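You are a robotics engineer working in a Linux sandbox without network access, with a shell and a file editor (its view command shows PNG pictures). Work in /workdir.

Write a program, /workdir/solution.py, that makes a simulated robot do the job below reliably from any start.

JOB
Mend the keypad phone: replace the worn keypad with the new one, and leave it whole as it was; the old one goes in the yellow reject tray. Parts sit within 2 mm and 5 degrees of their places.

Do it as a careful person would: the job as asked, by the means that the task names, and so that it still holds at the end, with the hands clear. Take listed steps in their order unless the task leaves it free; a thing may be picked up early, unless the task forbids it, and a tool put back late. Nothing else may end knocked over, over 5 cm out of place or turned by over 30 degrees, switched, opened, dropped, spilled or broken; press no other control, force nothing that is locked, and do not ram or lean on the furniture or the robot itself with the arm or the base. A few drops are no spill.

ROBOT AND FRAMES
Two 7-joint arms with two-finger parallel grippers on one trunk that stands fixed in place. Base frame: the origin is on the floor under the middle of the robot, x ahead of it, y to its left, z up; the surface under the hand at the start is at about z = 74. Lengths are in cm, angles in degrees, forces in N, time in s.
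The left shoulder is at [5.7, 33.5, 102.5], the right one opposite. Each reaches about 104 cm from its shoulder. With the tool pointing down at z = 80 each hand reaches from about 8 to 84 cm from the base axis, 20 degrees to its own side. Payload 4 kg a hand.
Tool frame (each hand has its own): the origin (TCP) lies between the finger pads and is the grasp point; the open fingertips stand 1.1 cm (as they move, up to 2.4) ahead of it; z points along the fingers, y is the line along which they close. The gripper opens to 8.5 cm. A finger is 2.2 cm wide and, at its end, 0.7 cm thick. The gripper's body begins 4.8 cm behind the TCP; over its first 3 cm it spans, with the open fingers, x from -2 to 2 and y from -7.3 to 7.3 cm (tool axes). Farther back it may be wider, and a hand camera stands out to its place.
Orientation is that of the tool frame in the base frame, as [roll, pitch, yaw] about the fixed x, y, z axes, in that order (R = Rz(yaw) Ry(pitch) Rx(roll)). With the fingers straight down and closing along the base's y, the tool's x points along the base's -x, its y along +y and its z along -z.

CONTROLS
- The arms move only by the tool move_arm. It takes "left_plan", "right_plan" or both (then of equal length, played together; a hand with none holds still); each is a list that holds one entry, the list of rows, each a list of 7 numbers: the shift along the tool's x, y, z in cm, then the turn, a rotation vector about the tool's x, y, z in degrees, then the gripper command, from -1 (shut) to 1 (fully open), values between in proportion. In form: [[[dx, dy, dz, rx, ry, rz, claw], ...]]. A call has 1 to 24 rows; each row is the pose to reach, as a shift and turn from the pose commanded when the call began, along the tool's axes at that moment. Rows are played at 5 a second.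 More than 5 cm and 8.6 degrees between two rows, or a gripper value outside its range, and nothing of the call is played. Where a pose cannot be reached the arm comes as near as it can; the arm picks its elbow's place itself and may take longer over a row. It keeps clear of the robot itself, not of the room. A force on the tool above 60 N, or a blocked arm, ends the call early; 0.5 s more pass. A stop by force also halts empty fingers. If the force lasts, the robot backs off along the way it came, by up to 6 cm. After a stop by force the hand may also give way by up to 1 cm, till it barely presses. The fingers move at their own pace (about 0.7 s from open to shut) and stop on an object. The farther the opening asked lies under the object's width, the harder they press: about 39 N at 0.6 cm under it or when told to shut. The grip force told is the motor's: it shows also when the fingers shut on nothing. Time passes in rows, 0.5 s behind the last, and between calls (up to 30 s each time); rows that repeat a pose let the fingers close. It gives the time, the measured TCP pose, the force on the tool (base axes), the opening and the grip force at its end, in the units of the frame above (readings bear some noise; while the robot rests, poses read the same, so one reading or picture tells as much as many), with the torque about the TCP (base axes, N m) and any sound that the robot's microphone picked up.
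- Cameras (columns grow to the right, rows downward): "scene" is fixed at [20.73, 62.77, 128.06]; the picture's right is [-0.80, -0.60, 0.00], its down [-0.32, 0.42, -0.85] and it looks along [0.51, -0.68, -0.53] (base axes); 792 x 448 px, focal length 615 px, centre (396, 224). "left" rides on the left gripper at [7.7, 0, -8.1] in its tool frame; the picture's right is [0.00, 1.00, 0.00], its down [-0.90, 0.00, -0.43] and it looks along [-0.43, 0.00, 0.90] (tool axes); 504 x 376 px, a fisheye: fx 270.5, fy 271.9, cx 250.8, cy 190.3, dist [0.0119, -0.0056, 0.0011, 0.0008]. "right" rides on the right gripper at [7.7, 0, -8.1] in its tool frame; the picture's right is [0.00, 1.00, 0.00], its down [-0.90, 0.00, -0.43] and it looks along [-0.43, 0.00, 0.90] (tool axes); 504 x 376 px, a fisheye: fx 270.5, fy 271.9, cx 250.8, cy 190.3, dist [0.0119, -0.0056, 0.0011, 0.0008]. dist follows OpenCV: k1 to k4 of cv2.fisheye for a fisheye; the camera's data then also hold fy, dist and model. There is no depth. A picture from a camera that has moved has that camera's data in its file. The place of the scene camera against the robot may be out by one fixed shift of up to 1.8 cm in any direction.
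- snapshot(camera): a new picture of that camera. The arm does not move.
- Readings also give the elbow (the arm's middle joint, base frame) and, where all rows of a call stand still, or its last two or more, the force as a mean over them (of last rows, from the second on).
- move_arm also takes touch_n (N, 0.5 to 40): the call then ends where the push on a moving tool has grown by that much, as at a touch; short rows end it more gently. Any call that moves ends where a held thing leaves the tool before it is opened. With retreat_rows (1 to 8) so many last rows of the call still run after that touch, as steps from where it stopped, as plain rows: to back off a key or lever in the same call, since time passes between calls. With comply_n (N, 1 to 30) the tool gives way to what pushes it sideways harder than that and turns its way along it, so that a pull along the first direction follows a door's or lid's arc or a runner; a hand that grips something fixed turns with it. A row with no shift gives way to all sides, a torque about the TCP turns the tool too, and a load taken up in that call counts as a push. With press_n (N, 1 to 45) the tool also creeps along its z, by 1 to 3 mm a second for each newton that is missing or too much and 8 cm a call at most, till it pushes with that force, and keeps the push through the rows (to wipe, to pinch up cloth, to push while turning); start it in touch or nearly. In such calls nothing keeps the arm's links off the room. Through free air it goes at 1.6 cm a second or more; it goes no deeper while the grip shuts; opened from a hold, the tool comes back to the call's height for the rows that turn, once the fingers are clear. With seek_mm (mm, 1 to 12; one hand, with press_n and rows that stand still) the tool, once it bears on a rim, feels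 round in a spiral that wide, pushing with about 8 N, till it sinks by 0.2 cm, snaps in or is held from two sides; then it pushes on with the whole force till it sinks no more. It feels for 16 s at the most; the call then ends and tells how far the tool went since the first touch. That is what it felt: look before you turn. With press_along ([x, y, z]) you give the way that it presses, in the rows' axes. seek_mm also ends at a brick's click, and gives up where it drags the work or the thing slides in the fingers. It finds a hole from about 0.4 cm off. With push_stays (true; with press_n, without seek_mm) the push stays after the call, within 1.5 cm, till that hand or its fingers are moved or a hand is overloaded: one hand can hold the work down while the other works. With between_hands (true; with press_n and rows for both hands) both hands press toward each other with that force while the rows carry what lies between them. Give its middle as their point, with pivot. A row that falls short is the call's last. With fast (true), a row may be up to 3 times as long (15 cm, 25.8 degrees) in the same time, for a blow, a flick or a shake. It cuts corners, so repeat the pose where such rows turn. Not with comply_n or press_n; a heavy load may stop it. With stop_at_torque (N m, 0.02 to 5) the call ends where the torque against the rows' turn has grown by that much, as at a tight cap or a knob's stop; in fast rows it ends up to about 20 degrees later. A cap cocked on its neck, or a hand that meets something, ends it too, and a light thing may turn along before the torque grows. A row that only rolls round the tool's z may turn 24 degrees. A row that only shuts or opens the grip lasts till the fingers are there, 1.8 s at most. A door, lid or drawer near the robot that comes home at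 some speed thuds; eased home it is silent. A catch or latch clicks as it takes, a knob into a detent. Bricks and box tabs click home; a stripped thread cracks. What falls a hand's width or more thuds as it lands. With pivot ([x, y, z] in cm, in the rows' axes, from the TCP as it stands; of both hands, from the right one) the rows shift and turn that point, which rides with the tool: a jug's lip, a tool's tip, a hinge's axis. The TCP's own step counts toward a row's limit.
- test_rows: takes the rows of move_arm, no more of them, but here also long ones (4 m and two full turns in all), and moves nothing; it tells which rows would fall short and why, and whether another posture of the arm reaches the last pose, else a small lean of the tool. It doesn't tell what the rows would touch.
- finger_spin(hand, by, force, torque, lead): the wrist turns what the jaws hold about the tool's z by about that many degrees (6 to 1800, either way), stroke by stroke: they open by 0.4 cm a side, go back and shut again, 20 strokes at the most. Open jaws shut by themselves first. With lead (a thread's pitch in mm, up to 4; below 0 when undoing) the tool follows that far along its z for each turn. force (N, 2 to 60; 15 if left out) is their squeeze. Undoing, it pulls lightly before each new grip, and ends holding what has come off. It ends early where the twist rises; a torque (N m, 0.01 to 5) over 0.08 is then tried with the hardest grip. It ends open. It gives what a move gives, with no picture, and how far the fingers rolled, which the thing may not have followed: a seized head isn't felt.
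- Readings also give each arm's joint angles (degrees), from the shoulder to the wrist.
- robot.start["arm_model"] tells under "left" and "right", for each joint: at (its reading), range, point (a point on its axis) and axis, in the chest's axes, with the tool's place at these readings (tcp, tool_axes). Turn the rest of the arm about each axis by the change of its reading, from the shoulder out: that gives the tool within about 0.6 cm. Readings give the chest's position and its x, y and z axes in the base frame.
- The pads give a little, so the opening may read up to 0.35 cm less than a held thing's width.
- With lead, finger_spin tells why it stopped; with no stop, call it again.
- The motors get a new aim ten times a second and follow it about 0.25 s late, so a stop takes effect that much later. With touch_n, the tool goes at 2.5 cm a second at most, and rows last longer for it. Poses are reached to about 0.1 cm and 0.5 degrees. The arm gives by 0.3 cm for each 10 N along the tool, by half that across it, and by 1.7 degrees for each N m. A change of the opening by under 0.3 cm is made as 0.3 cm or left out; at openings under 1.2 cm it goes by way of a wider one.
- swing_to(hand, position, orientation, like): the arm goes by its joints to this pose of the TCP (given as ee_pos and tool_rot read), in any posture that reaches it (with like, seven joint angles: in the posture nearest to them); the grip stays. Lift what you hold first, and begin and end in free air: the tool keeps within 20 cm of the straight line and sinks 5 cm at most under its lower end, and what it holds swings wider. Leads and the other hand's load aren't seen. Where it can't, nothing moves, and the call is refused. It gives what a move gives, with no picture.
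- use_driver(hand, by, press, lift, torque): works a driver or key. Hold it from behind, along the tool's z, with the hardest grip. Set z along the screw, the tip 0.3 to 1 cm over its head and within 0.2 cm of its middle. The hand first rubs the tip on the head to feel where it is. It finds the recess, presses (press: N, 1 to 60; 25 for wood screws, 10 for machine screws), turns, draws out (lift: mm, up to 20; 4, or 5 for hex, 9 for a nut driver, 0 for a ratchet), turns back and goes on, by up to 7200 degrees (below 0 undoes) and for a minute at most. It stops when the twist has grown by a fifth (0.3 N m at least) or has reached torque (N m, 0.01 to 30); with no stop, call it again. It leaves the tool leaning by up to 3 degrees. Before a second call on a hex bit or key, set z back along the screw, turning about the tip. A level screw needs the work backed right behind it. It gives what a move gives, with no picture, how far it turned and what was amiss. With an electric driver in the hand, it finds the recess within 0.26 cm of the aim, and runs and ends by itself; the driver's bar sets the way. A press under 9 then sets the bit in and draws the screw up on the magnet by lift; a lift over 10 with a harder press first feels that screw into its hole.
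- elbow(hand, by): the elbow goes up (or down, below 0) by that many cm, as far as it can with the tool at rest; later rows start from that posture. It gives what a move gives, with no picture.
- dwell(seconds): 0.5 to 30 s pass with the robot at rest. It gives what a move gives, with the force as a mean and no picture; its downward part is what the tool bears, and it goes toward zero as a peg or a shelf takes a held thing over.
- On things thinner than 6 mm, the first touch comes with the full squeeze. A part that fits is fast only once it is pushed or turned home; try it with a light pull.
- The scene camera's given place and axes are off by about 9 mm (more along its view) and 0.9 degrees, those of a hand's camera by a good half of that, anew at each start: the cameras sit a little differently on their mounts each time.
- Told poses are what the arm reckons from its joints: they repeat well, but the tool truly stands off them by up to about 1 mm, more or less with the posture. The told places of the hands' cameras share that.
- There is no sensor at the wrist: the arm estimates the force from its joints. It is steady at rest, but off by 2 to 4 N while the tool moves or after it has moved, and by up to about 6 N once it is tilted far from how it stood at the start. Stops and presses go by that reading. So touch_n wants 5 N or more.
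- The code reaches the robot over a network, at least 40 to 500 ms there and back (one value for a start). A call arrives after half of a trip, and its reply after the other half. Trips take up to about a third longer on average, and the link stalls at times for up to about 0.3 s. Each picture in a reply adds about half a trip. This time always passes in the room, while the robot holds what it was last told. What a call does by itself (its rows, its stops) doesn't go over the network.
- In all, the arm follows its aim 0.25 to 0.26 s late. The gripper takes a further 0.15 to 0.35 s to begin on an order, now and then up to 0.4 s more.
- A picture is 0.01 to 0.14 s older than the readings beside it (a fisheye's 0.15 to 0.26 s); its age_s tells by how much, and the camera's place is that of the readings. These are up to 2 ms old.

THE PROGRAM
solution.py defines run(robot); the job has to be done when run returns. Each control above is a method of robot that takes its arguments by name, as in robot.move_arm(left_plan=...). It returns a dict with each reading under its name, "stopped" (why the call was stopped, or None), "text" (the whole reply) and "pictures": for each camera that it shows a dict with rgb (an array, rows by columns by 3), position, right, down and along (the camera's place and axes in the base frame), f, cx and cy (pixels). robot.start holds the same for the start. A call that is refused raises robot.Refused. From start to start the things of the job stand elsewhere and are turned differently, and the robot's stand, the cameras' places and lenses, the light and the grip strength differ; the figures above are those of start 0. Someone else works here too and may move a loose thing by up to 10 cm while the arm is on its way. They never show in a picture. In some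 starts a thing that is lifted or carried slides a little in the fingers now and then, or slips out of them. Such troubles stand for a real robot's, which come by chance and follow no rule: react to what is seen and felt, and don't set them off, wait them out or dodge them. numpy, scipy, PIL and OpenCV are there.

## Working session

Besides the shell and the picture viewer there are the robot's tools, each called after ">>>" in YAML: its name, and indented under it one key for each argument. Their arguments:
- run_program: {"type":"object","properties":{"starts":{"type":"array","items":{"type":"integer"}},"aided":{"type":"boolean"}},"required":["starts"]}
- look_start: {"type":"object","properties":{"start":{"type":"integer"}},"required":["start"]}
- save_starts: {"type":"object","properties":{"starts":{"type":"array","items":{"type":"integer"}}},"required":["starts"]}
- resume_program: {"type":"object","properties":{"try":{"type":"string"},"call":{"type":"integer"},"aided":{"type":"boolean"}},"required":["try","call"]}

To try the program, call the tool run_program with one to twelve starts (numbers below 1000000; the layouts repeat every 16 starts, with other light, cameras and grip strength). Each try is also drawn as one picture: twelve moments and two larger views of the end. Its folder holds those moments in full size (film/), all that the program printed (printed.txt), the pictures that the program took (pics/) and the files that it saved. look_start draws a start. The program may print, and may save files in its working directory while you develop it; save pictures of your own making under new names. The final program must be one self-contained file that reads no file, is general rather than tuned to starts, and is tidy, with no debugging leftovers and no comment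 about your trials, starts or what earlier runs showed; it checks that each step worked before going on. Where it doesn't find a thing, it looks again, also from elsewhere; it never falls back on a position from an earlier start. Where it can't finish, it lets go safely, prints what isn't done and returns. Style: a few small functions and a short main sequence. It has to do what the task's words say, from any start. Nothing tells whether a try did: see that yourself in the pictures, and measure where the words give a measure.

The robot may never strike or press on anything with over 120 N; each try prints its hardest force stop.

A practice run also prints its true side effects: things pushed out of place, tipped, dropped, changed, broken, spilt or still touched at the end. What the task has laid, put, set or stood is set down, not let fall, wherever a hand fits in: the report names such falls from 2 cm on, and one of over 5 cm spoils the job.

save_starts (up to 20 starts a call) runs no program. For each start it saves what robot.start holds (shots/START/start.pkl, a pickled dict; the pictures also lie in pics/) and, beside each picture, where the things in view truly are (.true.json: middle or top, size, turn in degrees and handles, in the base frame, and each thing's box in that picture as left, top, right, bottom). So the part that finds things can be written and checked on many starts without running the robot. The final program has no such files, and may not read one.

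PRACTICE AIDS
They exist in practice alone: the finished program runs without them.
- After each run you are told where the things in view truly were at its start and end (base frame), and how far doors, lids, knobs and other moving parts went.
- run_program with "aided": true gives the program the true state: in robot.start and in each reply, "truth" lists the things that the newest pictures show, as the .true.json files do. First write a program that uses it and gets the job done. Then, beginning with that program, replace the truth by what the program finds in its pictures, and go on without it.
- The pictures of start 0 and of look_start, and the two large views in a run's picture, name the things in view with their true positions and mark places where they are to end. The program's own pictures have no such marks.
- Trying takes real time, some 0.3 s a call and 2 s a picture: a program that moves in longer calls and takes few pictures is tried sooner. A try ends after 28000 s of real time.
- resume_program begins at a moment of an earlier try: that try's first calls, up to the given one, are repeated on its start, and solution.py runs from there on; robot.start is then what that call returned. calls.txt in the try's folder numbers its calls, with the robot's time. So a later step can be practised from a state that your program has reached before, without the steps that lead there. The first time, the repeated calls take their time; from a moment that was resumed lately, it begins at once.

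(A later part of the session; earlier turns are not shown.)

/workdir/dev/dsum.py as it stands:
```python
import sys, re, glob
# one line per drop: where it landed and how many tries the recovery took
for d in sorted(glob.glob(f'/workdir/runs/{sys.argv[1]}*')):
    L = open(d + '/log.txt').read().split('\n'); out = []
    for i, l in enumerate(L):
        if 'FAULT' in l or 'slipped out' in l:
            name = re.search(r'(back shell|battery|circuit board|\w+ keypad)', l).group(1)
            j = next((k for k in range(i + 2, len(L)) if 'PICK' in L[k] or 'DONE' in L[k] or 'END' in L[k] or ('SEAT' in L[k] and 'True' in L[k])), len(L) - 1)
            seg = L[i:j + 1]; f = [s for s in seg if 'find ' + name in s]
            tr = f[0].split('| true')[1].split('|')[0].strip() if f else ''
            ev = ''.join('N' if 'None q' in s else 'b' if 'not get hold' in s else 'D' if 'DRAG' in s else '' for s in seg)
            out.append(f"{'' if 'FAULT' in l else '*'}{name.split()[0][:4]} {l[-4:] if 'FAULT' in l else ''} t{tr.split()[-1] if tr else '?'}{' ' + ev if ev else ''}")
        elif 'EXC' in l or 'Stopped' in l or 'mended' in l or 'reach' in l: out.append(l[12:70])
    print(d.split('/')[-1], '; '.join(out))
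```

View /workdir/v/spots.png

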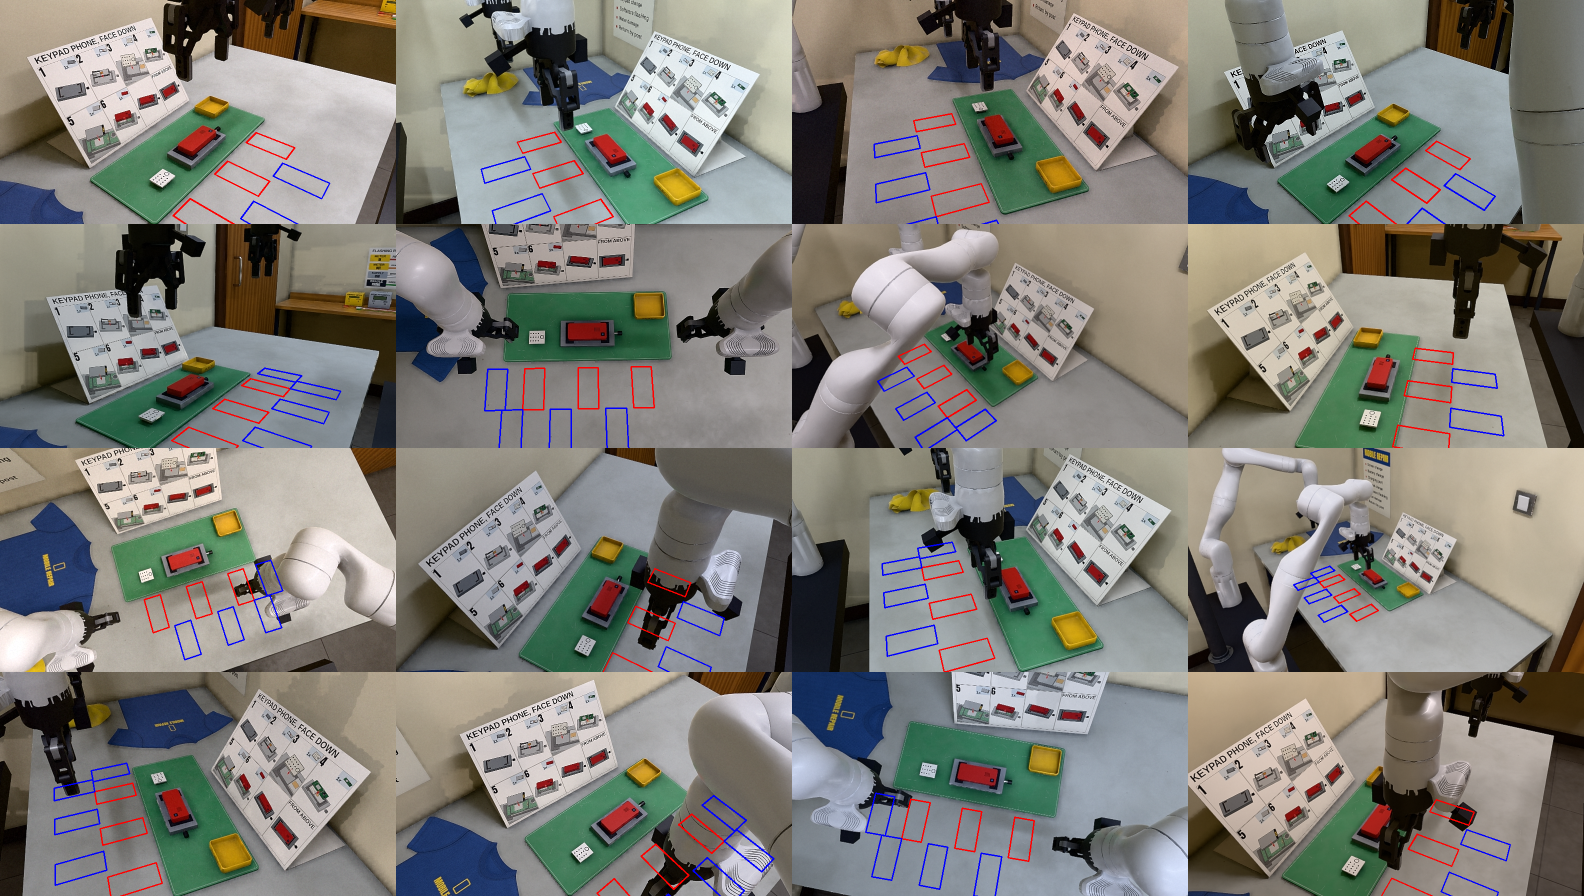

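>>> run_program:
  starts: [48,49,50,53,54,55,56,58,59,63]
  aided: true

```text
start 48: the program ran to its end; ended at 833 s after 410 calls; force stops 0; side effects: none; picture: runs/027_start48/film.png
truly, at the start (base frame, cm): new keypad middle [59.5, 26.5, 75.7], turned -90.0 degrees; front shell middle [60.5, 11.5, 77.0], turned -90.0 degrees; back shell middle [60.5, 11.5, 77.6], turned -90.0 degrees; tray top [69.0, -7.5, 75.0], turned -90.0 degrees; phone vice middle [60.5, 10.3, 75.7], turned -90.0 degrees; green job board middle [63.5, 11.5, 74.6], turned -90.0 degrees; yellow reject tray middle [69.0, -7.5, 75.7], turned -90.0 degrees
truly, at the end (base frame, cm): front shell middle [60.5, 11.5, 77.0], turned -90.0 degrees; back shell middle [60.5, 11.5, 77.6], turned -90.0 degrees; worn keypad middle [68.2, -6.9, 75.4], turned -29.0 degrees; tray top [68.9, -7.2, 75.0], turned -87.0 degrees; yellow reject tray middle [68.9, -7.2, 75.7], turned -87.0 degrees; phone vice middle [60.5, 10.3, 75.7], turned -90.0 degrees; green job board middle [63.5, 11.5, 74.6], turned -90.0 degrees; keypad leaflet middle [87.7, 13.2, 87.3], turned -88.0 degrees
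The phone is mended.

start 49: the program ran to its end; ended at 1220 s after 549 calls; force stops 0; side effects: none; picture: runs/027_start49/film.png
truly, at the start (base frame, cm): new keypad middle [69.5, 11.5, 75.7], turned -90.0 degrees; front shell middle [70.5, -3.5, 77.0], turned -90.0 degrees; back shell middle [70.5, -3.5, 77.6], turned -90.0 degrees; tray top [79.0, -22.5, 75.0], turned -90.0 degrees
truly, at the end (base frame, cm): new keypad middle [70.5, -0.5, 76.8], turned -90.0 degrees; front shell middle [70.5, -3.5, 77.0], turned -90.0 degrees; back shell middle [70.5, -3.5, 77.6], turned -90.0 degrees; worn keypad middle [80.1, -22.5, 75.4], turned 5.0 degrees; tray top [78.9, -22.7, 75.0], turned -89.0 degrees; yellow reject tray middle [78.9, -22.7, 75.7], turned -89.0 degrees; phone vice middle [70.5, -4.7, 75.7], turned -90.0 degrees; green job board middle [73.5, -3.5, 74.6], turned -90.0 degrees; keypad leaflet middle [95.9, 0.1, 87.3], turned -90.0 degrees; microfibre cloth middle [48.3, 61.2, 75.8], its own corners [[45.5, 64.6, 74.1], [41.1, 54.6, 74.1], [46.4, 54.8, 74.1], [59.2, 68.7, 74.1]], 35% lying open
The phone is mended.

start 50: the program ran to its end; ended at 1043 s after 438 calls; force stops 0; side effects: none; picture: runs/027_start50/film.png
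truly, at the start (base frame, cm): new keypad middle [59.5, 11.5, 75.7], turned -90.0 degrees; front shell middle [60.5, -3.5, 77.0], turned -90.0 degrees; back shell middle [60.5, -3.5, 77.6], turned -90.0 degrees; tray top [69.0, -22.5, 75.0], turned -90.0 degrees; phone vice middle [60.5, -4.7, 75.7], turned -90.0 degrees; yellow reject tray middle [69.0, -22.5, 75.7], turned -90.0 degrees; green job board middle [63.5, -3.5, 74.6], turned -90.0 degrees
truly, at the end (base frame, cm): new keypad middle [60.5, -0.6, 76.8], turned -90.0 degrees; front shell middle [60.5, -3.5, 77.0], turned -90.0 degrees; back shell middle [60.5, -3.5, 77.6], turned -90.0 degrees; worn keypad middle [69.3, -22.5, 75.4], turned 10.0 degrees; tray top [69.0, -22.5, 75.0], turned -90.0 degrees; yellow reject tray middle [69.0, -22.5, 75.7], turned -90.0 degrees; phone vice middle [60.5, -4.7, 75.7], turned -90.0 degrees; green job board middle [63.5, -3.5, 74.6], turned -90.0 degrees; keypad leaflet middle [88.7, -2.4, 87.3], turned -89.0 degrees
The phone is mended.

start 53: the program ran to its end; ended at 258 s after 93 calls; force stops 0; side effects: none; picture: runs/027_start53/film.png
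truly, at the start (base frame, cm): new keypad middle [59.5, 21.5, 75.7], turned -90.0 degrees; front shell middle [60.5, 6.5, 77.0], turned -90.0 degrees; back shell middle [60.5, 6.5, 77.6], turned -90.0 degrees; tray top [69.0, -12.5, 75.0], turned -90.0 degrees; yellow reject tray middle [69.0, -12.5, 75.7], turned -90.0 degrees; phone vice middle [60.5, 5.3, 75.7], turned -90.0 degrees; green job board middle [63.5, 6.5, 74.6], turned -90.0 degrees; keypad leaflet middle [87.5, 13.6, 87.3], turned -86.0 degrees
truly, at the end (base frame, cm): new keypad middle [59.5, 21.5, 75.7], turned -90.0 degrees; circuit board middle [60.5, 6.5, 77.6], turned -90.0 degrees; slim battery middle [50.9, 7.9, 74.6], turned -180.0 degrees; front shell middle [60.5, 6.5, 77.0], turned -90.0 degrees; back shell middle [45.6, 22.5, 74.8], turned 0.0 degrees; worn keypad middle [60.5, 9.4, 76.8], turned -90.0 degrees; tray top [69.0, -12.5, 75.0], turned -90.0 degrees; phone vice middle [60.5, 5.3, 75.7], turned -90.0 degrees; green job board middle [63.5, 6.5, 74.6], turned -90.0 degrees; yellow reject tray middle [69.0, -12.5, 75.7], turned -90.0 degrees; keypad leaflet middle [87.5, 13.6, 87.3], turned -86.0 degrees
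Stopped: the battery is nowhere to be seen. Not put in place: worn keypad, new keypad, circuit board, battery, back shell

start 54: the program ran to its end; ended at 822 s after 417 calls; force stops 0; side effects: none; picture: runs/027_start54/film.png
truly, at the start (base frame, cm): new keypad middle [59.5, 6.5, 75.7], turned -90.0 degrees; front shell middle [60.5, -8.5, 77.0], turned -90.0 degrees; back shell middle [60.5, -8.5, 77.6], turned -90.0 degrees; tray top [69.0, -27.5, 75.0], turned -90.0 degrees; phone vice middle [60.5, -9.7, 75.7], turned -90.0 degrees; yellow reject tray middle [69.0, -27.5, 75.7], turned -90.0 degrees; green job board middle [63.5, -8.5, 74.6], turned -90.0 degrees; keypad leaflet middle [87.4, -17.3, 87.3], turned -92.0 degrees
truly, at the end (base frame, cm): new keypad middle [60.6, -5.6, 76.8], turned -90.0 degrees; front shell middle [60.5, -8.5, 77.0], turned -90.0 degrees; back shell middle [60.5, -8.5, 77.6], turned -90.0 degrees; worn keypad middle [68.9, -27.5, 75.4], turned 6.0 degrees; tray top [69.0, -27.5, 75.0], turned -90.0 degrees; yellow reject tray middle [69.0, -27.5, 75.7], turned -90.0 degrees; keypad leaflet middle [87.4, -17.3, 87.3], turned -92.0 degrees; phone vice middle [60.5, -9.7, 75.7], turned -90.0 degrees; green job board middle [63.5, -8.5, 74.6], turned -90.0 degrees; microfibre cloth middle [38.3, 56.2, 75.8], its own corners [[35.5, 59.6, 74.1], [31.1, 49.6, 74.1], [36.4, 49.7, 74.1], [49.2, 63.7, 74.1]], 35% lying open
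The phone is mended.

start 55: the program ran to its end; ended at 669 s after 381 calls; force stops 0; side effects: none; picture: runs/027_start55/film.png
truly, at the start (base frame, cm): new keypad middle [64.5, 21.5, 75.7], turned -90.0 degrees; front shell middle [65.5, 6.5, 77.0], turned -90.0 degrees; back shell middle [65.5, 6.5, 77.6], turned -90.0 degrees; tray top [74.0, -12.5, 75.0], turned -90.0 degrees; phone vice middle [65.5, 5.3, 75.7], turned -90.0 degrees; green job board middle [68.5, 6.5, 74.6], turned -90.0 degrees
truly, at the end (base frame, cm): front shell middle [65.4, 6.5, 77.0], turned -92.0 degrees; back shell middle [65.4, 6.5, 77.6], turned -92.0 degrees; worn keypad middle [70.3, -11.3, 75.4], turned -36.0 degrees; tray top [70.7, -11.6, 75.0], turned -91.0 degrees; yellow reject tray middle [70.7, -11.6, 75.7], turned -91.0 degrees; phone vice middle [65.4, 5.3, 75.7], turned -92.0 degrees; green job board middle [68.5, 6.5, 74.6], turned -90.0 degrees; keypad leaflet middle [92.9, 0.3, 87.3], turned -95.0 degrees
The phone is mended.

start 56: the program ran to its end; ended at 1002 s after 486 calls; force stops 0; side effects: none; picture: runs/027_start56/film.png
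truly, at the start (base frame, cm): new keypad middle [64.5, 6.5, 75.7], turned -90.0 degrees; front shell middle [65.5, -8.5, 77.0], turned -90.0 degrees; back shell middle [65.5, -8.5, 77.6], turned -90.0 degrees; tray top [74.0, -27.5, 75.0], turned -90.0 degrees; phone vice middle [65.5, -9.7, 75.7], turned -90.0 degrees; yellow reject tray middle [74.0, -27.5, 75.7], turned -90.0 degrees
truly, at the end (base frame, cm): new keypad middle [65.6, -5.6, 76.8], turned -90.0 degrees; front shell middle [65.5, -8.5, 77.0], turned -90.0 degrees; back shell middle [65.5, -8.5, 77.6], turned -90.0 degrees; worn keypad middle [74.2, -27.4, 75.4], turned 5.0 degrees; tray top [74.1, -27.5, 75.0], turned -90.0 degrees; yellow reject tray middle [74.1, -27.5, 75.7], turned -90.0 degrees; phone vice middle [65.5, -9.7, 75.7], turned -90.0 degrees; green job board middle [68.5, -8.5, 74.6], turned -90.0 degrees; keypad leaflet middle [93.4, -7.9, 87.3], turned -89.0 degrees; microfibre cloth middle [43.3, 56.2, 75.8], its own corners [[40.5, 59.6, 74.1], [36.1, 49.6, 74.1], [41.4, 49.8, 74.1], [54.2, 63.7, 74.1]], 35% lying open
The phone is mended.

start 58: the program ran to its end; ended at 271 s after 139 calls; force stops 0; side effects: none; picture: runs/027_start58/film.png
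truly, at the start (base frame, cm): new keypad middle [64.5, 16.5, 75.7], turned -90.0 degrees; front shell middle [65.5, 1.5, 77.0], turned -90.0 degrees; back shell middle [65.5, 1.5, 77.6], turned -90.0 degrees; tray top [74.0, -17.5, 75.0], turned -90.0 degrees; phone vice middle [65.5, 0.3, 75.7], turned -90.0 degrees; green job board middle [68.5, 1.5, 74.6], turned -90.0 degrees; yellow reject tray middle [74.0, -17.5, 75.7], turned -90.0 degrees
truly, at the end (base frame, cm): new keypad middle [64.5, 16.5, 75.7], turned -90.0 degrees; circuit board middle [38.6, 23.6, 74.4], turned 0.0 degrees; slim battery middle [50.6, -14.5, 74.3], turned 0.0 degrees; front shell middle [65.5, 1.5, 77.0], turned -90.0 degrees; back shell middle [50.6, 17.6, 74.8], turned -1.0 degrees; worn keypad middle [65.5, 4.4, 76.8], turned -90.0 degrees; tray top [74.0, -17.5, 75.0], turned -90.0 degrees; phone vice middle [65.5, 0.3, 75.7], turned -90.0 degrees; green job board middle [68.5, 1.5, 74.6], turned -90.0 degrees; microfibre cloth middle [43.3, 66.2, 75.8], its own corners [[40.5, 69.6, 74.1], [36.1, 59.6, 74.1], [41.4, 59.8, 74.1], [54.2, 73.7, 74.1]], 35% lying open
Stopped: there is no room to put the circuit board down. Not put in place: worn keypad, new keypad, circuit board, battery, back shell

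start 59: the program ran to its end; ended at 301 s after 148 calls; force stops 0; side effects: none; picture: runs/027_start59/film.png
truly, at the start (base frame, cm): new keypad middle [69.5, 21.5, 75.7], turned -90.0 degrees; front shell middle [70.5, 6.5, 77.0], turned -90.0 degrees; back shell middle [70.5, 6.5, 77.6], turned -90.0 degrees; tray top [79.0, -12.5, 75.0], turned -90.0 degrees; yellow reject tray middle [79.0, -12.5, 75.7], turned -90.0 degrees; phone vice middle [70.5, 5.3, 75.7], turned -90.0 degrees; green job board middle [73.5, 6.5, 74.6], turned -90.0 degrees
truly, at the end (base frame, cm): new keypad middle [69.5, 21.5, 75.7], turned -90.0 degrees; circuit board middle [43.6, 28.5, 74.4], turned 0.0 degrees; slim battery middle [55.5, 6.5, 74.3], turned 0.0 degrees; front shell middle [70.5, 6.5, 77.0], turned -90.0 degrees; back shell middle [55.6, 22.5, 74.8], turned 0.0 degrees; worn keypad middle [70.5, 9.4, 76.8], turned -90.0 degrees; tray top [79.0, -12.5, 75.0], turned -90.0 degrees; phone vice middle [70.5, 5.3, 75.7], turned -90.0 degrees; green job board middle [73.5, 6.5, 74.6], turned -90.0 degrees; microfibre cloth middle [48.3, 71.2, 75.8], its own corners [[45.5, 74.6, 74.1], [41.1, 64.6, 74.1], [46.4, 64.8, 74.1], [59.2, 78.7, 74.1]], 35% lying open
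Stopped: there is no room to put the circuit board down. Not put in place: worn keypad, new keypad, circuit board, battery, back shell

start 63: the program ran to its end; ended at 763 s after 361 calls; force stops 0; side effects: none; picture: runs/027_start63/film.png
truly, at the start (base frame, cm): new keypad middle [69.5, 26.5, 75.7], turned -90.0 degrees; front shell middle [70.5, 11.5, 77.0], turned -90.0 degrees; back shell middle [70.5, 11.5, 77.6], turned -90.0 degrees; tray top [79.0, -7.5, 75.0], turned -90.0 degrees
truly, at the end (base frame, cm): new keypad middle [70.5, 14.4, 76.8], turned -90.0 degrees; circuit board middle [55.5, 11.5, 74.4], turned 0.0 degrees; slim battery middle [55.6, -4.5, 74.3], turned 0.0 degrees; front shell middle [70.5, 11.5, 77.0], turned -90.0 degrees; back shell middle [55.6, 27.5, 74.8], turned 0.0 degrees; worn keypad middle [79.6, -8.1, 75.4], turned -28.0 degrees; tray top [79.0, -7.0, 75.0], turned -91.0 degrees; phone vice middle [70.5, 10.3, 75.7], turned -90.0 degrees; green job board middle [73.5, 11.5, 74.6], turned -90.0 degrees; yellow reject tray middle [79.0, -7.0, 75.7], turned -91.0 degrees; keypad leaflet middle [96.9, 17.2, 87.3], turned -88.0 degrees
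Stopped: the new keypad does not get there. Not put in place: new keypad, circuit board, battery, back shell
```

```bash
cd /workdir && python3 dev/dsum.py 027
```

```text
027_start48 batt rest t27; *circ  t0; worn move t0; worn move t25 bbbbbbbb; worn move t29 bb; worn move t25; new rest t23; new move t5; circ rest t21 N; batt move t5; PRINT The phone is mended.
027_start49 back rest t27 N; batt rest t32;   !! ['right hand out of reach, approached as far as the a;   !! ['right hand out of reach, approached as far as the a;   !! ['right hand out of reach, approached as far as the a;   !! ['right hand out of reach, approached as far as the a;   !! ['right hand out of reach, approached as far as the a; worn rest t45; worn rest t35 b; worn rest t35; worn rest t43 NNNb; new rest t41 Nb; new move t32 NN; new move t36 N; new rest t21; circ move t24 N; batt move t29 N; batt move t25 N; batt rest t0 N; back rest t21; PRINT The phone is mended.
027_start50 batt rest t0; worn move t30; worn move t35; worn move t28; worn rest t56 NNNbNN;    !! ['right hand out of reach, approached as far as the ;    !! ['right hand out of reach, approached as far as the ;    !! ['right hand out of reach, approached as far as the ;    !! ['right hand out of reach, approached as far as the ;    !! ['right hand out of reach, approached as far as the ; new move t21; circ move t0; batt rest t0; batt move t26 N; batt move t27 N; back rest t20; PRINT The phone is mended.
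027_start53 back rest t26; *batt  t4; batt rest t172 NNNNNNN; RINT Stopped: the battery is nowhere to be seen. Not put i
027_start54 batt move t0; worn move t0; worn move t30; worn rest t35; worn move t35 b; new move t19; new rest t23; new rest t16; batt rest t29; batt rest t31 NNb; batt rest t29; back rest t23; PRINT The phone is mended.
027_start55 batt move t27; worn move t0; worn move t28; worn rest t27; worn rest t33; new rest t23; new rest t26; new move t16; batt rest t35; batt move t6; PRINT The phone is mended.
027_start56 batt move t13; circ rest t22; worn rest t50; worn move t20; worn rest t46 Nb; worn move t60 NN;    !! ['right hand out of reach, approached as far as the ;    !! ['right hand out of reach, approached as far as the ;    !! ['right hand out of reach, approached as far as the ;    !! ['right hand out of reach, approached as far as the ;    !! ['right hand out of reach, approached as far as the ; new rest t23; new rest t23; new move t15; circ rest t22; batt rest t29; batt move t28 N; batt move t27 N; back move t2; PRINT The phone is mended.
027_start58 back rest t25; batt rest t26; circ move t18; PRINT Stopped: there is no room to put the circuit board d
027_start59 back rest t25; batt rest t31 b;   !! ['left hand out of reach, approached as far as the ar;   !! ['left hand out of reach, approached as far as the ar;   !! ['left hand out of reach, approached as far as the ar;   !! ['left hand out of reach, approached as far as the ar;   !! ['left hand out of reach, approached as far as the ar; circ move t17; PRINT Stopped: there is no room to put the circuit board d
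027_start63 batt move t28; worn rest t42; worn move t16 bb; worn move t29; worn move t0; new rest t44 N; new rest t40 bbbbbbbbb; new rest t31; new move t5; PRINT Stopped: the new keypad does not get there. Not put 
```

```bash
cd /workdir && sed -n '/FAULT drop circuit/,$p' runs/027_start58/log.txt | grep -v "joints\|PRINT" | cut -c1-150 | head -16; echo;  sed -n '/FAULT drop circuit/,$p' runs/027_start59/log.txt | grep -v "joints\|PRINT" | cut -c1-150 | head -10; echo; grep -h "find reject tray\|FAULT drop worn\|PICK worn\|release" runs/027_start55/log.txt | cut -c1-130 | sed -n 4,22p
```

```text
 195.2 #93 FAULT drop circuit board out move
 199.0 #96    find circuit board [58.47  1.48 76.03] yaw -0.7 tilt 18.4 q 0.94 | true [58.5, 1.5, 76.0] 0.0 18 | pic 20
 209.6 #98    find circuit board [58.52  1.56 75.93] yaw -0.7 tilt 18.4 q 0.96 | true [58.5, 1.5, 76.0] 0.0 18 | pic 21
 218.3 #102    grip 3.0 -> 4.0 33.8 [1.0, 1.1, 0.3] z 77.73
 220.1 #103 PICK circuit board w 4.0 hold [-0.01  0.    1.8 ] [-0.15 18.2  -0.08] stretch 62.1
 224.5 #108    track circuit board [50.36  1.44 79.22] yaw -0.9 tilt 0.6 q 0.89 | true [50.4, 1.5, 79.2] 0.0 1 | pic 22
 224.5 #108    hold circuit board True [-0.03 -0.05  0.07] [-0.    0.   -0.06] w 4.0
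 230.0 #110    touch_down gap 0.47 xy err [ 0.05 -0.02] [1.2, -1.3, -0.1] lean 18 stretch 63.6 stopped
 232.9 #113    track circuit board [38.53  9.5  79.09] yaw -0.5 tilt 0.1 q 0.86 | true [38.6, 9.6, 79.1] 0.0 1 | pic 23
 232.9 #113    hold circuit board True [ 0.01 -0.    0.01] [-0.    0.01 -0.01] w 4.0
 237.8 #115    touch_down gap 0.48 xy err [ 0.03 -0.09] [-1.4, -1.2, 0.6] lean 18 stretch 49.2 stopped
 240.9 #118    track circuit board [38.51 -6.51 79.08] yaw -0.4 tilt 0.2 q 0.86 | true [38.6, -6.4, 79.0] 0.0 0 | pic 24
 240.9 #118    hold circuit board True [0. 0. 0.] [-0.    0.01 -0.02] w 4.0
 245.7 #120    touch_down gap 0.49 xy err [0.02 0.  ] [0.7, -0.5, 3.4] lean 18 stretch 58.7 stopped
 250.2 #123    track circuit board [50.63 28.47 79.17] yaw -0.6 tilt 0.1 q 0.89 | true [50.7, 28.6, 79.1] 0.0 1 | pic 25
 250.2 #123    hold circuit board True [-0.01 -0.   -0.01] [-0.  0. -0.] w 4.0

 221.1 #103 FAULT drop circuit board out move
 225.3 #106    find circuit board [63.24  6.35 75.77] yaw 1.0 tilt 16.2 q 0.88 | true [63.3, 6.4, 75.9] 1.0 17 | pic 22
 235.6 #108    find circuit board [63.15  6.36 75.62] yaw 1.0 tilt 16.2 q 0.91 | true [63.3, 6.4, 75.9] 1.0 17 | pic 23
 244.2 #112    grip 3.0 -> 4.0 38.2 [-1.7, -1.0, -0.6] z 77.43
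 245.9 #113 PICK circuit board w 4.0 hold [-0.04  0.    1.81] [-0.08 16.05 -0.24] stretch 63.4
 250.1 #117    track circuit board [55.57 -9.47 79.13] yaw -0.1 tilt 1.2 q 0.87 | true [55.6, -9.5, 79.2] 0.0 1 | pic 24
 250.1 #117    hold circuit board True [0.12 0.01 0.13] [ 0.98 -0.69 -0.13] w 4.0
 256.2 #119    touch_down gap 0.43 xy err [ 0.05 -0.04] [-1.0, -0.4, 0.6] lean 17 stretch 73.1 stopped
 260.2 #122    track circuit board [43.59 14.58 79.13] yaw 0.3 tilt 0.8 q 0.87 | true [43.7, 14.6, 79.1] 0.0 1 | pic 25
 260.2 #122    hold circuit board True [0.01 0.   0.02] [-0.    0.01 -0.  ] w 4.0

 174.3 #90    release at [50.54  6.58 76.12]
 182.0 #95    find reject tray [ 74.04 -12.38  76.01] yaw -90.2 tilt 0.0 q 0.96 | true [74.0, -12.5, 75.7] -90.0 0 | pic 21
 196.8 #103 PICK worn keypad w 3.84 hold [-0.02  0.    2.32] [ 0.   -0.2  -0.15] stretch 64.7
 200.9 #105 FAULT drop worn keypad out move
 207.9 #108    find reject tray [ 74.02 -12.41  76.02] yaw -90.4 tilt 0.0 q 0.95 | true [74.0, -12.5, 75.7] -90.0 0 | pic 23
 225.6 #117 PICK worn keypad w 3.84 hold [0.03 0.   2.11] [0.3  0.   0.19] stretch 70.4
 230.0 #121 FAULT drop worn keypad tray move
 235.4 #124    find reject tray [ 73.96 -12.44  75.96] yaw -90.1 tilt 0.0 q 0.88 | true [74.0, -12.5, 75.7] -90.0 0 | pic 27
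 255.9 #133 PICK worn keypad w 4.12 hold [-0.17  0.    2.57] [ -0.41 -40.95   0.52] stretch 72.2
 261.9 #138 FAULT drop worn keypad tray rest
 266.9 #140    find reject tray [ 70.78 -11.52  76.01] yaw -90.8 tilt 0.0 q 0.79 | true [70.8, -11.5, 75.7] -90.0 0 | pic 31
 269.0 #142    find reject tray [ 70.73 -11.51  75.97] yaw -90.9 tilt 0.0 q 0.93 | true [70.8, -11.5, 75.7] -90.0 0 | pic 32
 286.7 #152 PICK worn keypad w 3.84 hold [0.02 0.   2.3 ] [  0.16 -38.4    0.13] stretch 71.3
 291.1 #156 FAULT drop worn keypad tray rest
 295.5 #158    find reject tray [ 70.71 -11.53  75.94] yaw -91.0 tilt 0.0 q 0.85 | true [70.7, -11.6, 75.7] -91.0 0 | pic 36
 311.4 #167 PICK worn keypad w 3.88 hold [0.   0.   2.34] [ -0.05 -41.87  -0.19] stretch 71.8
 324.4 #177    release at [ 70.18 -11.26  78.86]
 327.9 #180    find reject tray [ 70.54 -11.61  75.8 ] yaw -91.4 tilt 0.0 q 0.98 | true [70.7, -11.6, 75.7] -91.0 0 | pic 41
 423.6 #234    release at [65.49  9.74 79.22]
```

```bash
cd /workdir && sed -n '/FAULT drop new/,$p' runs/027_start63/log.txt | grep -v "joints\|find vice\|induced" | cut -c1-150 | sed -n 12,44p; echo;  grep -B2 -A1 "out of reach" runs/027_start59/log.txt | cut -c1-260 | head -8
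```

```text
 485.5 #216 PRINT Starting over: the fingers did not get hold of the new keypad.
 494.9 #221    find new keypad [70.45 20.64 76.05] yaw 0.2 tilt 40.3 q 0.95 | true [70.4, 20.6, 75.9] 0.0 41 | pic 53
 503.6 #224 PRINT Starting over: the fingers did not get hold of the new keypad.
 515.0 #230    find new keypad [70.4  20.61 75.92] yaw -0.0 tilt 41.3 q 1.00 | true [70.4, 20.6, 75.9] 0.0 41 | pic 55
 522.5 #233 PRINT Starting over: the fingers did not get hold of the new keypad.
 531.9 #238    find new keypad [70.39 20.62 75.92] yaw -0.1 tilt 41.3 q 1.00 | true [70.4, 20.6, 75.9] 0.0 41 | pic 57
 539.9 #241 PRINT Starting over: the fingers did not get hold of the new keypad.
 549.2 #246    find new keypad [70.37 20.47 76.  ] yaw -0.1 tilt 44.5 q 1.00 | true [70.4, 20.5, 76.0] 0.0 44 | pic 59
 558.0 #249 PRINT Starting over: the fingers did not get hold of the new keypad.
 569.4 #255    find new keypad [70.41 20.45 75.99] yaw -0.1 tilt 44.5 q 1.00 | true [70.4, 20.5, 76.0] 0.0 44 | pic 61
 577.1 #258 PRINT Starting over: the fingers did not get hold of the new keypad.
 586.5 #263    find new keypad [70.41 20.11 76.27] yaw -0.2 tilt 54.3 q 0.99 | true [70.4, 20.1, 76.2] 0.0 54 | pic 63
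 594.1 #266 PRINT Starting over: the fingers did not get hold of the new keypad.
 603.8 #271    find new keypad [70.42 20.1  76.27] yaw -0.2 tilt 54.3 q 0.96 | true [70.4, 20.1, 76.2] 0.0 55 | pic 65
 611.6 #274 PRINT Starting over: the fingers did not get hold of the new keypad.
 621.1 #279    find new keypad [70.43 19.97 76.38] yaw -0.2 tilt 62.3 q 0.99 | true [70.4, 20.0, 76.4] 0.0 62 | pic 67
 631.9 #283    grip 3.6 -> 4.39 30.4 [0.7, 1.2, 3.6] z 78.63
 633.7 #284 PICK new keypad w 4.39 hold [-0.02  0.    2.26] [-48.54 -48.28  80.41] stretch 66.4
 637.6 #287    track new keypad [43.46 19.61 80.25] yaw -0.4 tilt 42.2 q 0.85 | true [43.5, 19.6, 80.2] 0.0 42 | pic 68
 637.6 #287    hold new keypad True [ 0.02 -0.01  0.03] [-0.    0.   -0.13] w 4.39
 644.1 #289    touch_down gap -0.27 xy err [-0.01 -0.04] [-0.1, 1.4, -0.4] lean 20 stretch 45.1 free
 645.8 #290    grip 5.19 -> 5.2 0.0 [-0.7, 1.3, -1.4] z 77.47
 645.8 #290    release at [43.46 18.73 77.47]
 657.7 #296    find new keypad [43.43 18.81 74.34] yaw -0.3 tilt 0.0 q 0.98 | true [43.4, 18.8, 74.4] 0.0 0 | pic 70
 667.0 #300    grip 3.0 -> 3.85 31.2 [-0.3, 2.6, 0.5] z 76.43
 668.8 #301 PICK new keypad w 3.85 hold [-0.    0.    2.09] [ 0.1  -0.   -0.07] stretch 40.3
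 670.0 #302 FAULT drop new keypad in rest
 681.8 #307    find new keypad [66.47 15.13 76.72] yaw 13.1 tilt 31.1 q 1.00 | true [66.5, 15.1, 76.9] 13.0 31 | pic 72
 695.2 #311    grip 3.0 -> 3.85 31.4 [-1.6, 0.3, -0.1] z 78.87
 697.1 #312 PICK new keypad w 3.85 hold [-0.03  0.    2.29] [-0.05 10.57  0.19] stretch 51.8
 698.1 #313 FAULT drop new keypad in move
 707.9 #317    find new keypad [70.37 14.35 77.34] yaw 10.0 tilt 5.0 q 0.97 | true [70.4, 14.3, 77.3] 10.0 5 | pic 74
 710.5 #319    find new keypad [70.35 14.36 77.33] yaw 10.0 tilt 5.0 q 1.00 | true [70.4, 14.3, 77.3] 10.0 5 | pic 75

 172.2 #76    grip 2.4 -> 3.4 35.9 [-0.3, -0.3, -1.2] z 78.92
 174.0 #77 PICK battery w 3.4 hold [-1.36  0.    2.75] [-0.42 27.98  0.15] stretch 66.8
 177.2 #79    !! ['left hand out of reach, approached as far as the arm can: row 6 (row 6: joint 4 at its end (1 is at the shoulder); short by 1.4 cm and 2.0 degrees)']
 177.2 #80    track battery [57.56 -5.71 79.52] yaw 0.4 tilt 15.2 q 0.76 | true [57.6, -5.7, 79.5] 0.0 15 | pic 18
 177.2 #80    hold battery True [ 0.08  0.02 -0.03] [ 0.01 -2.72 -0.09] w 3.4
 178.8 #81    !! ['left hand out of reach, approached as far as the arm can: row 4 (row 4: joint 4 at its end (1 is at the shoulder); short by 0.4 cm and 1.0 degrees)']
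 185.9 #83    !! ['left hand out of reach, approached as far as the arm can: row 1 (row 1: joint 4 at its end (1 is at the shoulder); short by 0.3 cm and 1.0 degrees)']
 186.7 #84    !! ['left hand out of reach, approached as far as the arm can: row 1 (row 1: joint 4 at its end (1 is at the shoulder); short by 1.4 cm and 1.0 degrees)']
```

```bash
cd /workdir && for s in 49 50 56; do grep -B1 -A1 "out of reach" runs/027_start$s/log.txt | sed 's/out of reach, approached as far as the arm can//' | cut -c1-170 | head -7; echo; done; sed -n '/FAULT drop worn keypad tray move/,$p' runs/027_start48/log.txt | grep "find worn\|PICK\|grip" | cut -c1-130 | head -14; grep -h "find vice\|PICK\|FAULT" runs/027_start55/log.txt | cut -c1-120 | sed -n '/new keypad/,$p' | head -24
```

```text
 215.8 #85 PICK battery w 3.39 hold [0.07 0.   2.03] [-0.5  26.96  0.21] stretch 67.4
 220.8 #89    !! ['right hand : row 5 (row 5: joint 4 at its end (1 is at the shoulder); short by 1.9 cm and 2.0 degrees)']
 220.8 #90    track battery [58.28  8.22 79.47] yaw -0.6 tilt 17.6 q 0.69 | true [58.4, 8.2, 79.5] 1.0 18 | pic 20
 220.8 #90    hold battery True [ 0.13  0.   -0.03] [-0.26 -4.8  -0.73] w 3.39
 222.2 #91    !! ['right hand : row 3 (row 3: joint 4 at its end (1 is at the shoulder); short by 0.4 cm and 1.0 degrees)']
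 228.5 #93    !! ['right hand : row 1 (row 1: joint 4 at its end (1 is at the shoulder); short by 0.3 cm and 1.0 degrees)']
 229.5 #94    !! ['right hand : row 1 (row 1: joint 4 at its end (1 is at the shoulder); short by 1.5 cm and 2.0 degrees)']

 543.0 #198    track reject tray [ 68.98 -22.51  76.09] yaw -89.4 tilt 0.0 q 0.90 | true [69.0, -22.5, 75.7] -90.0 0 | pic 47
 545.8 #199    !! ['right hand : row 3 (row 3: the arm is stretched; short by 1.6 cm and 5.0 degrees)']
 545.8 #200    track worn keypad None q 0.50 | true [67.6, -22.7, 80.5] 10.0 39 | pic 48
 545.8 #200    hold worn keypad False [ 0. -0.  0.] [-0.  0.  0.] w 3.84
 547.8 #201    !! ['right hand : row 3 (row 3: joint 4 at its end (1 is at the shoulder); short by 0.5 cm and 1.0 degrees)']
 552.1 #202    !! ['right hand : row 9 (row 9: joint 4 at its end (1 is at the shoulder); short by 0.3 cm and 1.0 degrees)']
 553.1 #203    !! ['right hand : row 1 (row 1: joint 4 at its end (1 is at the shoulder); short by 1.2 cm and 2.0 degrees)']

 469.0 #199    track reject tray [ 74.25 -27.47  76.12] yaw -90.0 tilt 0.0 q 0.93 | true [74.1, -27.5, 75.7] -90.0 0 | pic 45
 470.8 #200    !! ['right hand : row 2 (row 2: joint 4 at its end (1 is at the shoulder); short by 1.0 cm and 3.0 degrees)']
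 470.8 #201    track worn keypad None q 0.22 | true [71.4, -27.7, 80.7] 5.0 47 | pic 46
 470.8 #201    hold worn keypad False [ 0.  0. -0.] [-0.  0. -0.] w 3.84
 471.8 #202    !! ['right hand : row 1 (row 1: joint 4 at its end (1 is at the shoulder); short by 0.3 cm and 1.0 degrees)']
 474.8 #203    !! ['right hand : row 6 (row 6: joint 4 at its end (1 is at the shoulder); short by 0.4 cm and 1.0 degrees)']
 475.6 #204    !! ['right hand : row 1 (row 1: joint 4 at its end (1 is at the shoulder); short by 1.5 cm and 3.0 degrees)']

 276.0 #118    find worn keypad [66.94 -5.98 76.32] yaw -28.1 tilt 26.1 q 0.95 | true [67.0, -6.0, 76.4] -28.0 25 | pic 27
 279.3 #120    find worn keypad [66.96 -6.02 76.33] yaw -28.0 tilt 26.1 q 0.92 | true [67.0, -6.0, 76.4] -28.0 25 | pic 28
 297.0 #129    find worn keypad [66.97 -6.02 76.36] yaw -27.3 tilt 26.1 q 0.96 | true [67.0, -6.0, 76.4] -27.0 25 | pic 30
 313.2 #137    find worn keypad [66.97 -5.95 76.35] yaw -26.6 tilt 26.1 q 0.95 | true [67.0, -5.9, 76.4] -27.0 25 | pic 32
 329.4 #145    find worn keypad [66.99 -5.93 76.38] yaw -26.1 tilt 26.1 q 0.95 | true [67.0, -5.9, 76.4] -26.0 25 | pic 34
 347.4 #154    find worn keypad [66.99 -5.97 76.37] yaw -25.9 tilt 26.1 q 0.94 | true [67.0, -6.0, 76.4] -26.0 26 | pic 36
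 363.2 #162    find worn keypad [66.99 -5.86 76.27] yaw -24.6 tilt 26.1 q 0.94 | true [67.1, -5.9, 76.4] -25.0 26 | pic 38
 379.2 #170    find worn keypad [67.02 -5.91 76.39] yaw -23.7 tilt 26.1 q 0.95 | true [67.1, -5.9, 76.4] -24.0 26 | pic 40
 397.2 #179    find worn keypad [67.03 -5.88 76.38] yaw -23.1 tilt 26.1 q 0.95 | true [67.1, -5.9, 76.4] -23.0 26 | pic 42
 414.4 #188    find worn keypad [67.04 -5.97 76.36] yaw -22.1 tilt 26.1 q 0.96 | true [67.1, -5.9, 76.4] -22.0 26 | pic 44
 423.9 #192    grip 3.0 -> 3.85 37.9 [0.4, 1.5, 3.4] z 79.39
 425.8 #193 PICK worn keypad w 3.85 hold [1.12 0.   3.1 ] [ -0.13 -24.92   0.35] stretch 70.3
 442.2 #203    find worn keypad [66.82 -5.47 76.4 ] yaw -7.3 tilt 31.3 q 0.96 | true [66.9, -5.4, 76.4] -7.0 29 | pic 47
 445.8 #205    find worn keypad [66.81 -5.47 76.38] yaw -7.5 tilt 31.3 q 0.95 | true [66.9, -5.4, 76.4] -7.0 29 | pic 48
 349.4 #193 PICK new keypad w 3.84 hold [0.04 0.   2.14] [-0.2  -0.   -0.01] stretch 60.0
 350.4 #194 FAULT drop new keypad in rest
 355.5 #197    find vice [65.49  6.57 77.6 ] yaw -90.1 tilt 0.0 q 0.85 | true [65.5, 5.3, 75.7] -90.0 0 | pic 45
 373.0 #204 PICK new keypad w 3.84 hold [0.01 0.   2.3 ] [-0.18 10.   -0.07] stretch 61.2
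 373.9 #205 FAULT drop new keypad in rest
 377.4 #207    find vice [65.45  6.55 77.6 ] yaw -90.1 tilt 0.0 q 0.86 | true [65.5, 5.3, 75.7] -90.0 0 | pic 47
 394.2 #214 PICK new keypad w 3.84 hold [0.01 0.   2.23] [-0.1  10.45 -0.07] stretch 60.8
 395.1 #215 FAULT drop new keypad in move
 398.6 #217    find vice [65.46  6.52 77.6 ] yaw -90.1 tilt 0.0 q 0.89 | true [65.5, 5.3, 75.7] -90.0 0 | pic 49
 412.5 #226 PICK new keypad w 3.84 hold [-0.06  0.    2.28] [ 0.05 -9.99  0.11] stretch 66.1
 425.7 #237    find vice [65.48  6.51 77.6 ] yaw -90.1 tilt 0.0 q 0.79 | true [65.5, 5.3, 75.7] -90.0 0 | pic 53
 429.9 #241    find vice [65.45  6.57 77.6 ] yaw -90.1 tilt 0.0 q 0.97 | true [65.5, 5.3, 75.7] -90.0 0 | pic 55
 442.8 #247 PICK circuit board w 4.0 hold [0.05 0.   1.91] [ 0.   -0.1   0.08] stretch 52.3
 459.1 #258    find vice [65.48  6.56 77.6 ] yaw -90.1 tilt 0.0 q 0.99 | true [65.5, 5.3, 75.7] -90.0 0 | pic 58
 462.2 #261    find vice [65.46  6.54 77.61] yaw -90.1 tilt 0.0 q 0.98 | true [65.5, 5.3, 75.7] -90.0 0 | pic 60
 477.4 #269 PICK battery w 3.4 hold [-0.02  0.    2.12] [ 0.2  -0.1  -0.39] stretch 62.0
 478.5 #270 FAULT drop battery in rest
 485.9 #273    find vice [65.48  6.53 77.6 ] yaw -90.2 tilt 0.0 q 0.93 | true [65.5, 5.3, 75.7] -90.0 0 | pic 62
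 504.5 #280 PICK battery w 3.4 hold [-0.05  0.    2.4 ] [ 0.39 43.8  -0.22] stretch 63.7
 520.7 #289    find vice [65.46  6.53 77.61] yaw -90.2 tilt 0.0 q 0.97 | true [65.5, 5.3, 75.7] -90.0 0 | pic 65
 534.7 #296 PICK battery w 3.4 hold [-0.04  0.    2.09] [ 0.3   0.1  -0.09] stretch 62.3
 535.9 #297 FAULT drop battery in move
 543.1 #300    find vice [65.48  6.55 77.61] yaw -90.1 tilt 0.0 q 0.93 | true [65.5, 5.3, 75.7] -90.0 0 | pic 67
 556.1 #307 PICK battery w 3.4 hold [0.02 0.   2.  ] [-0.37  0.21 -0.03] stretch 63.4
```

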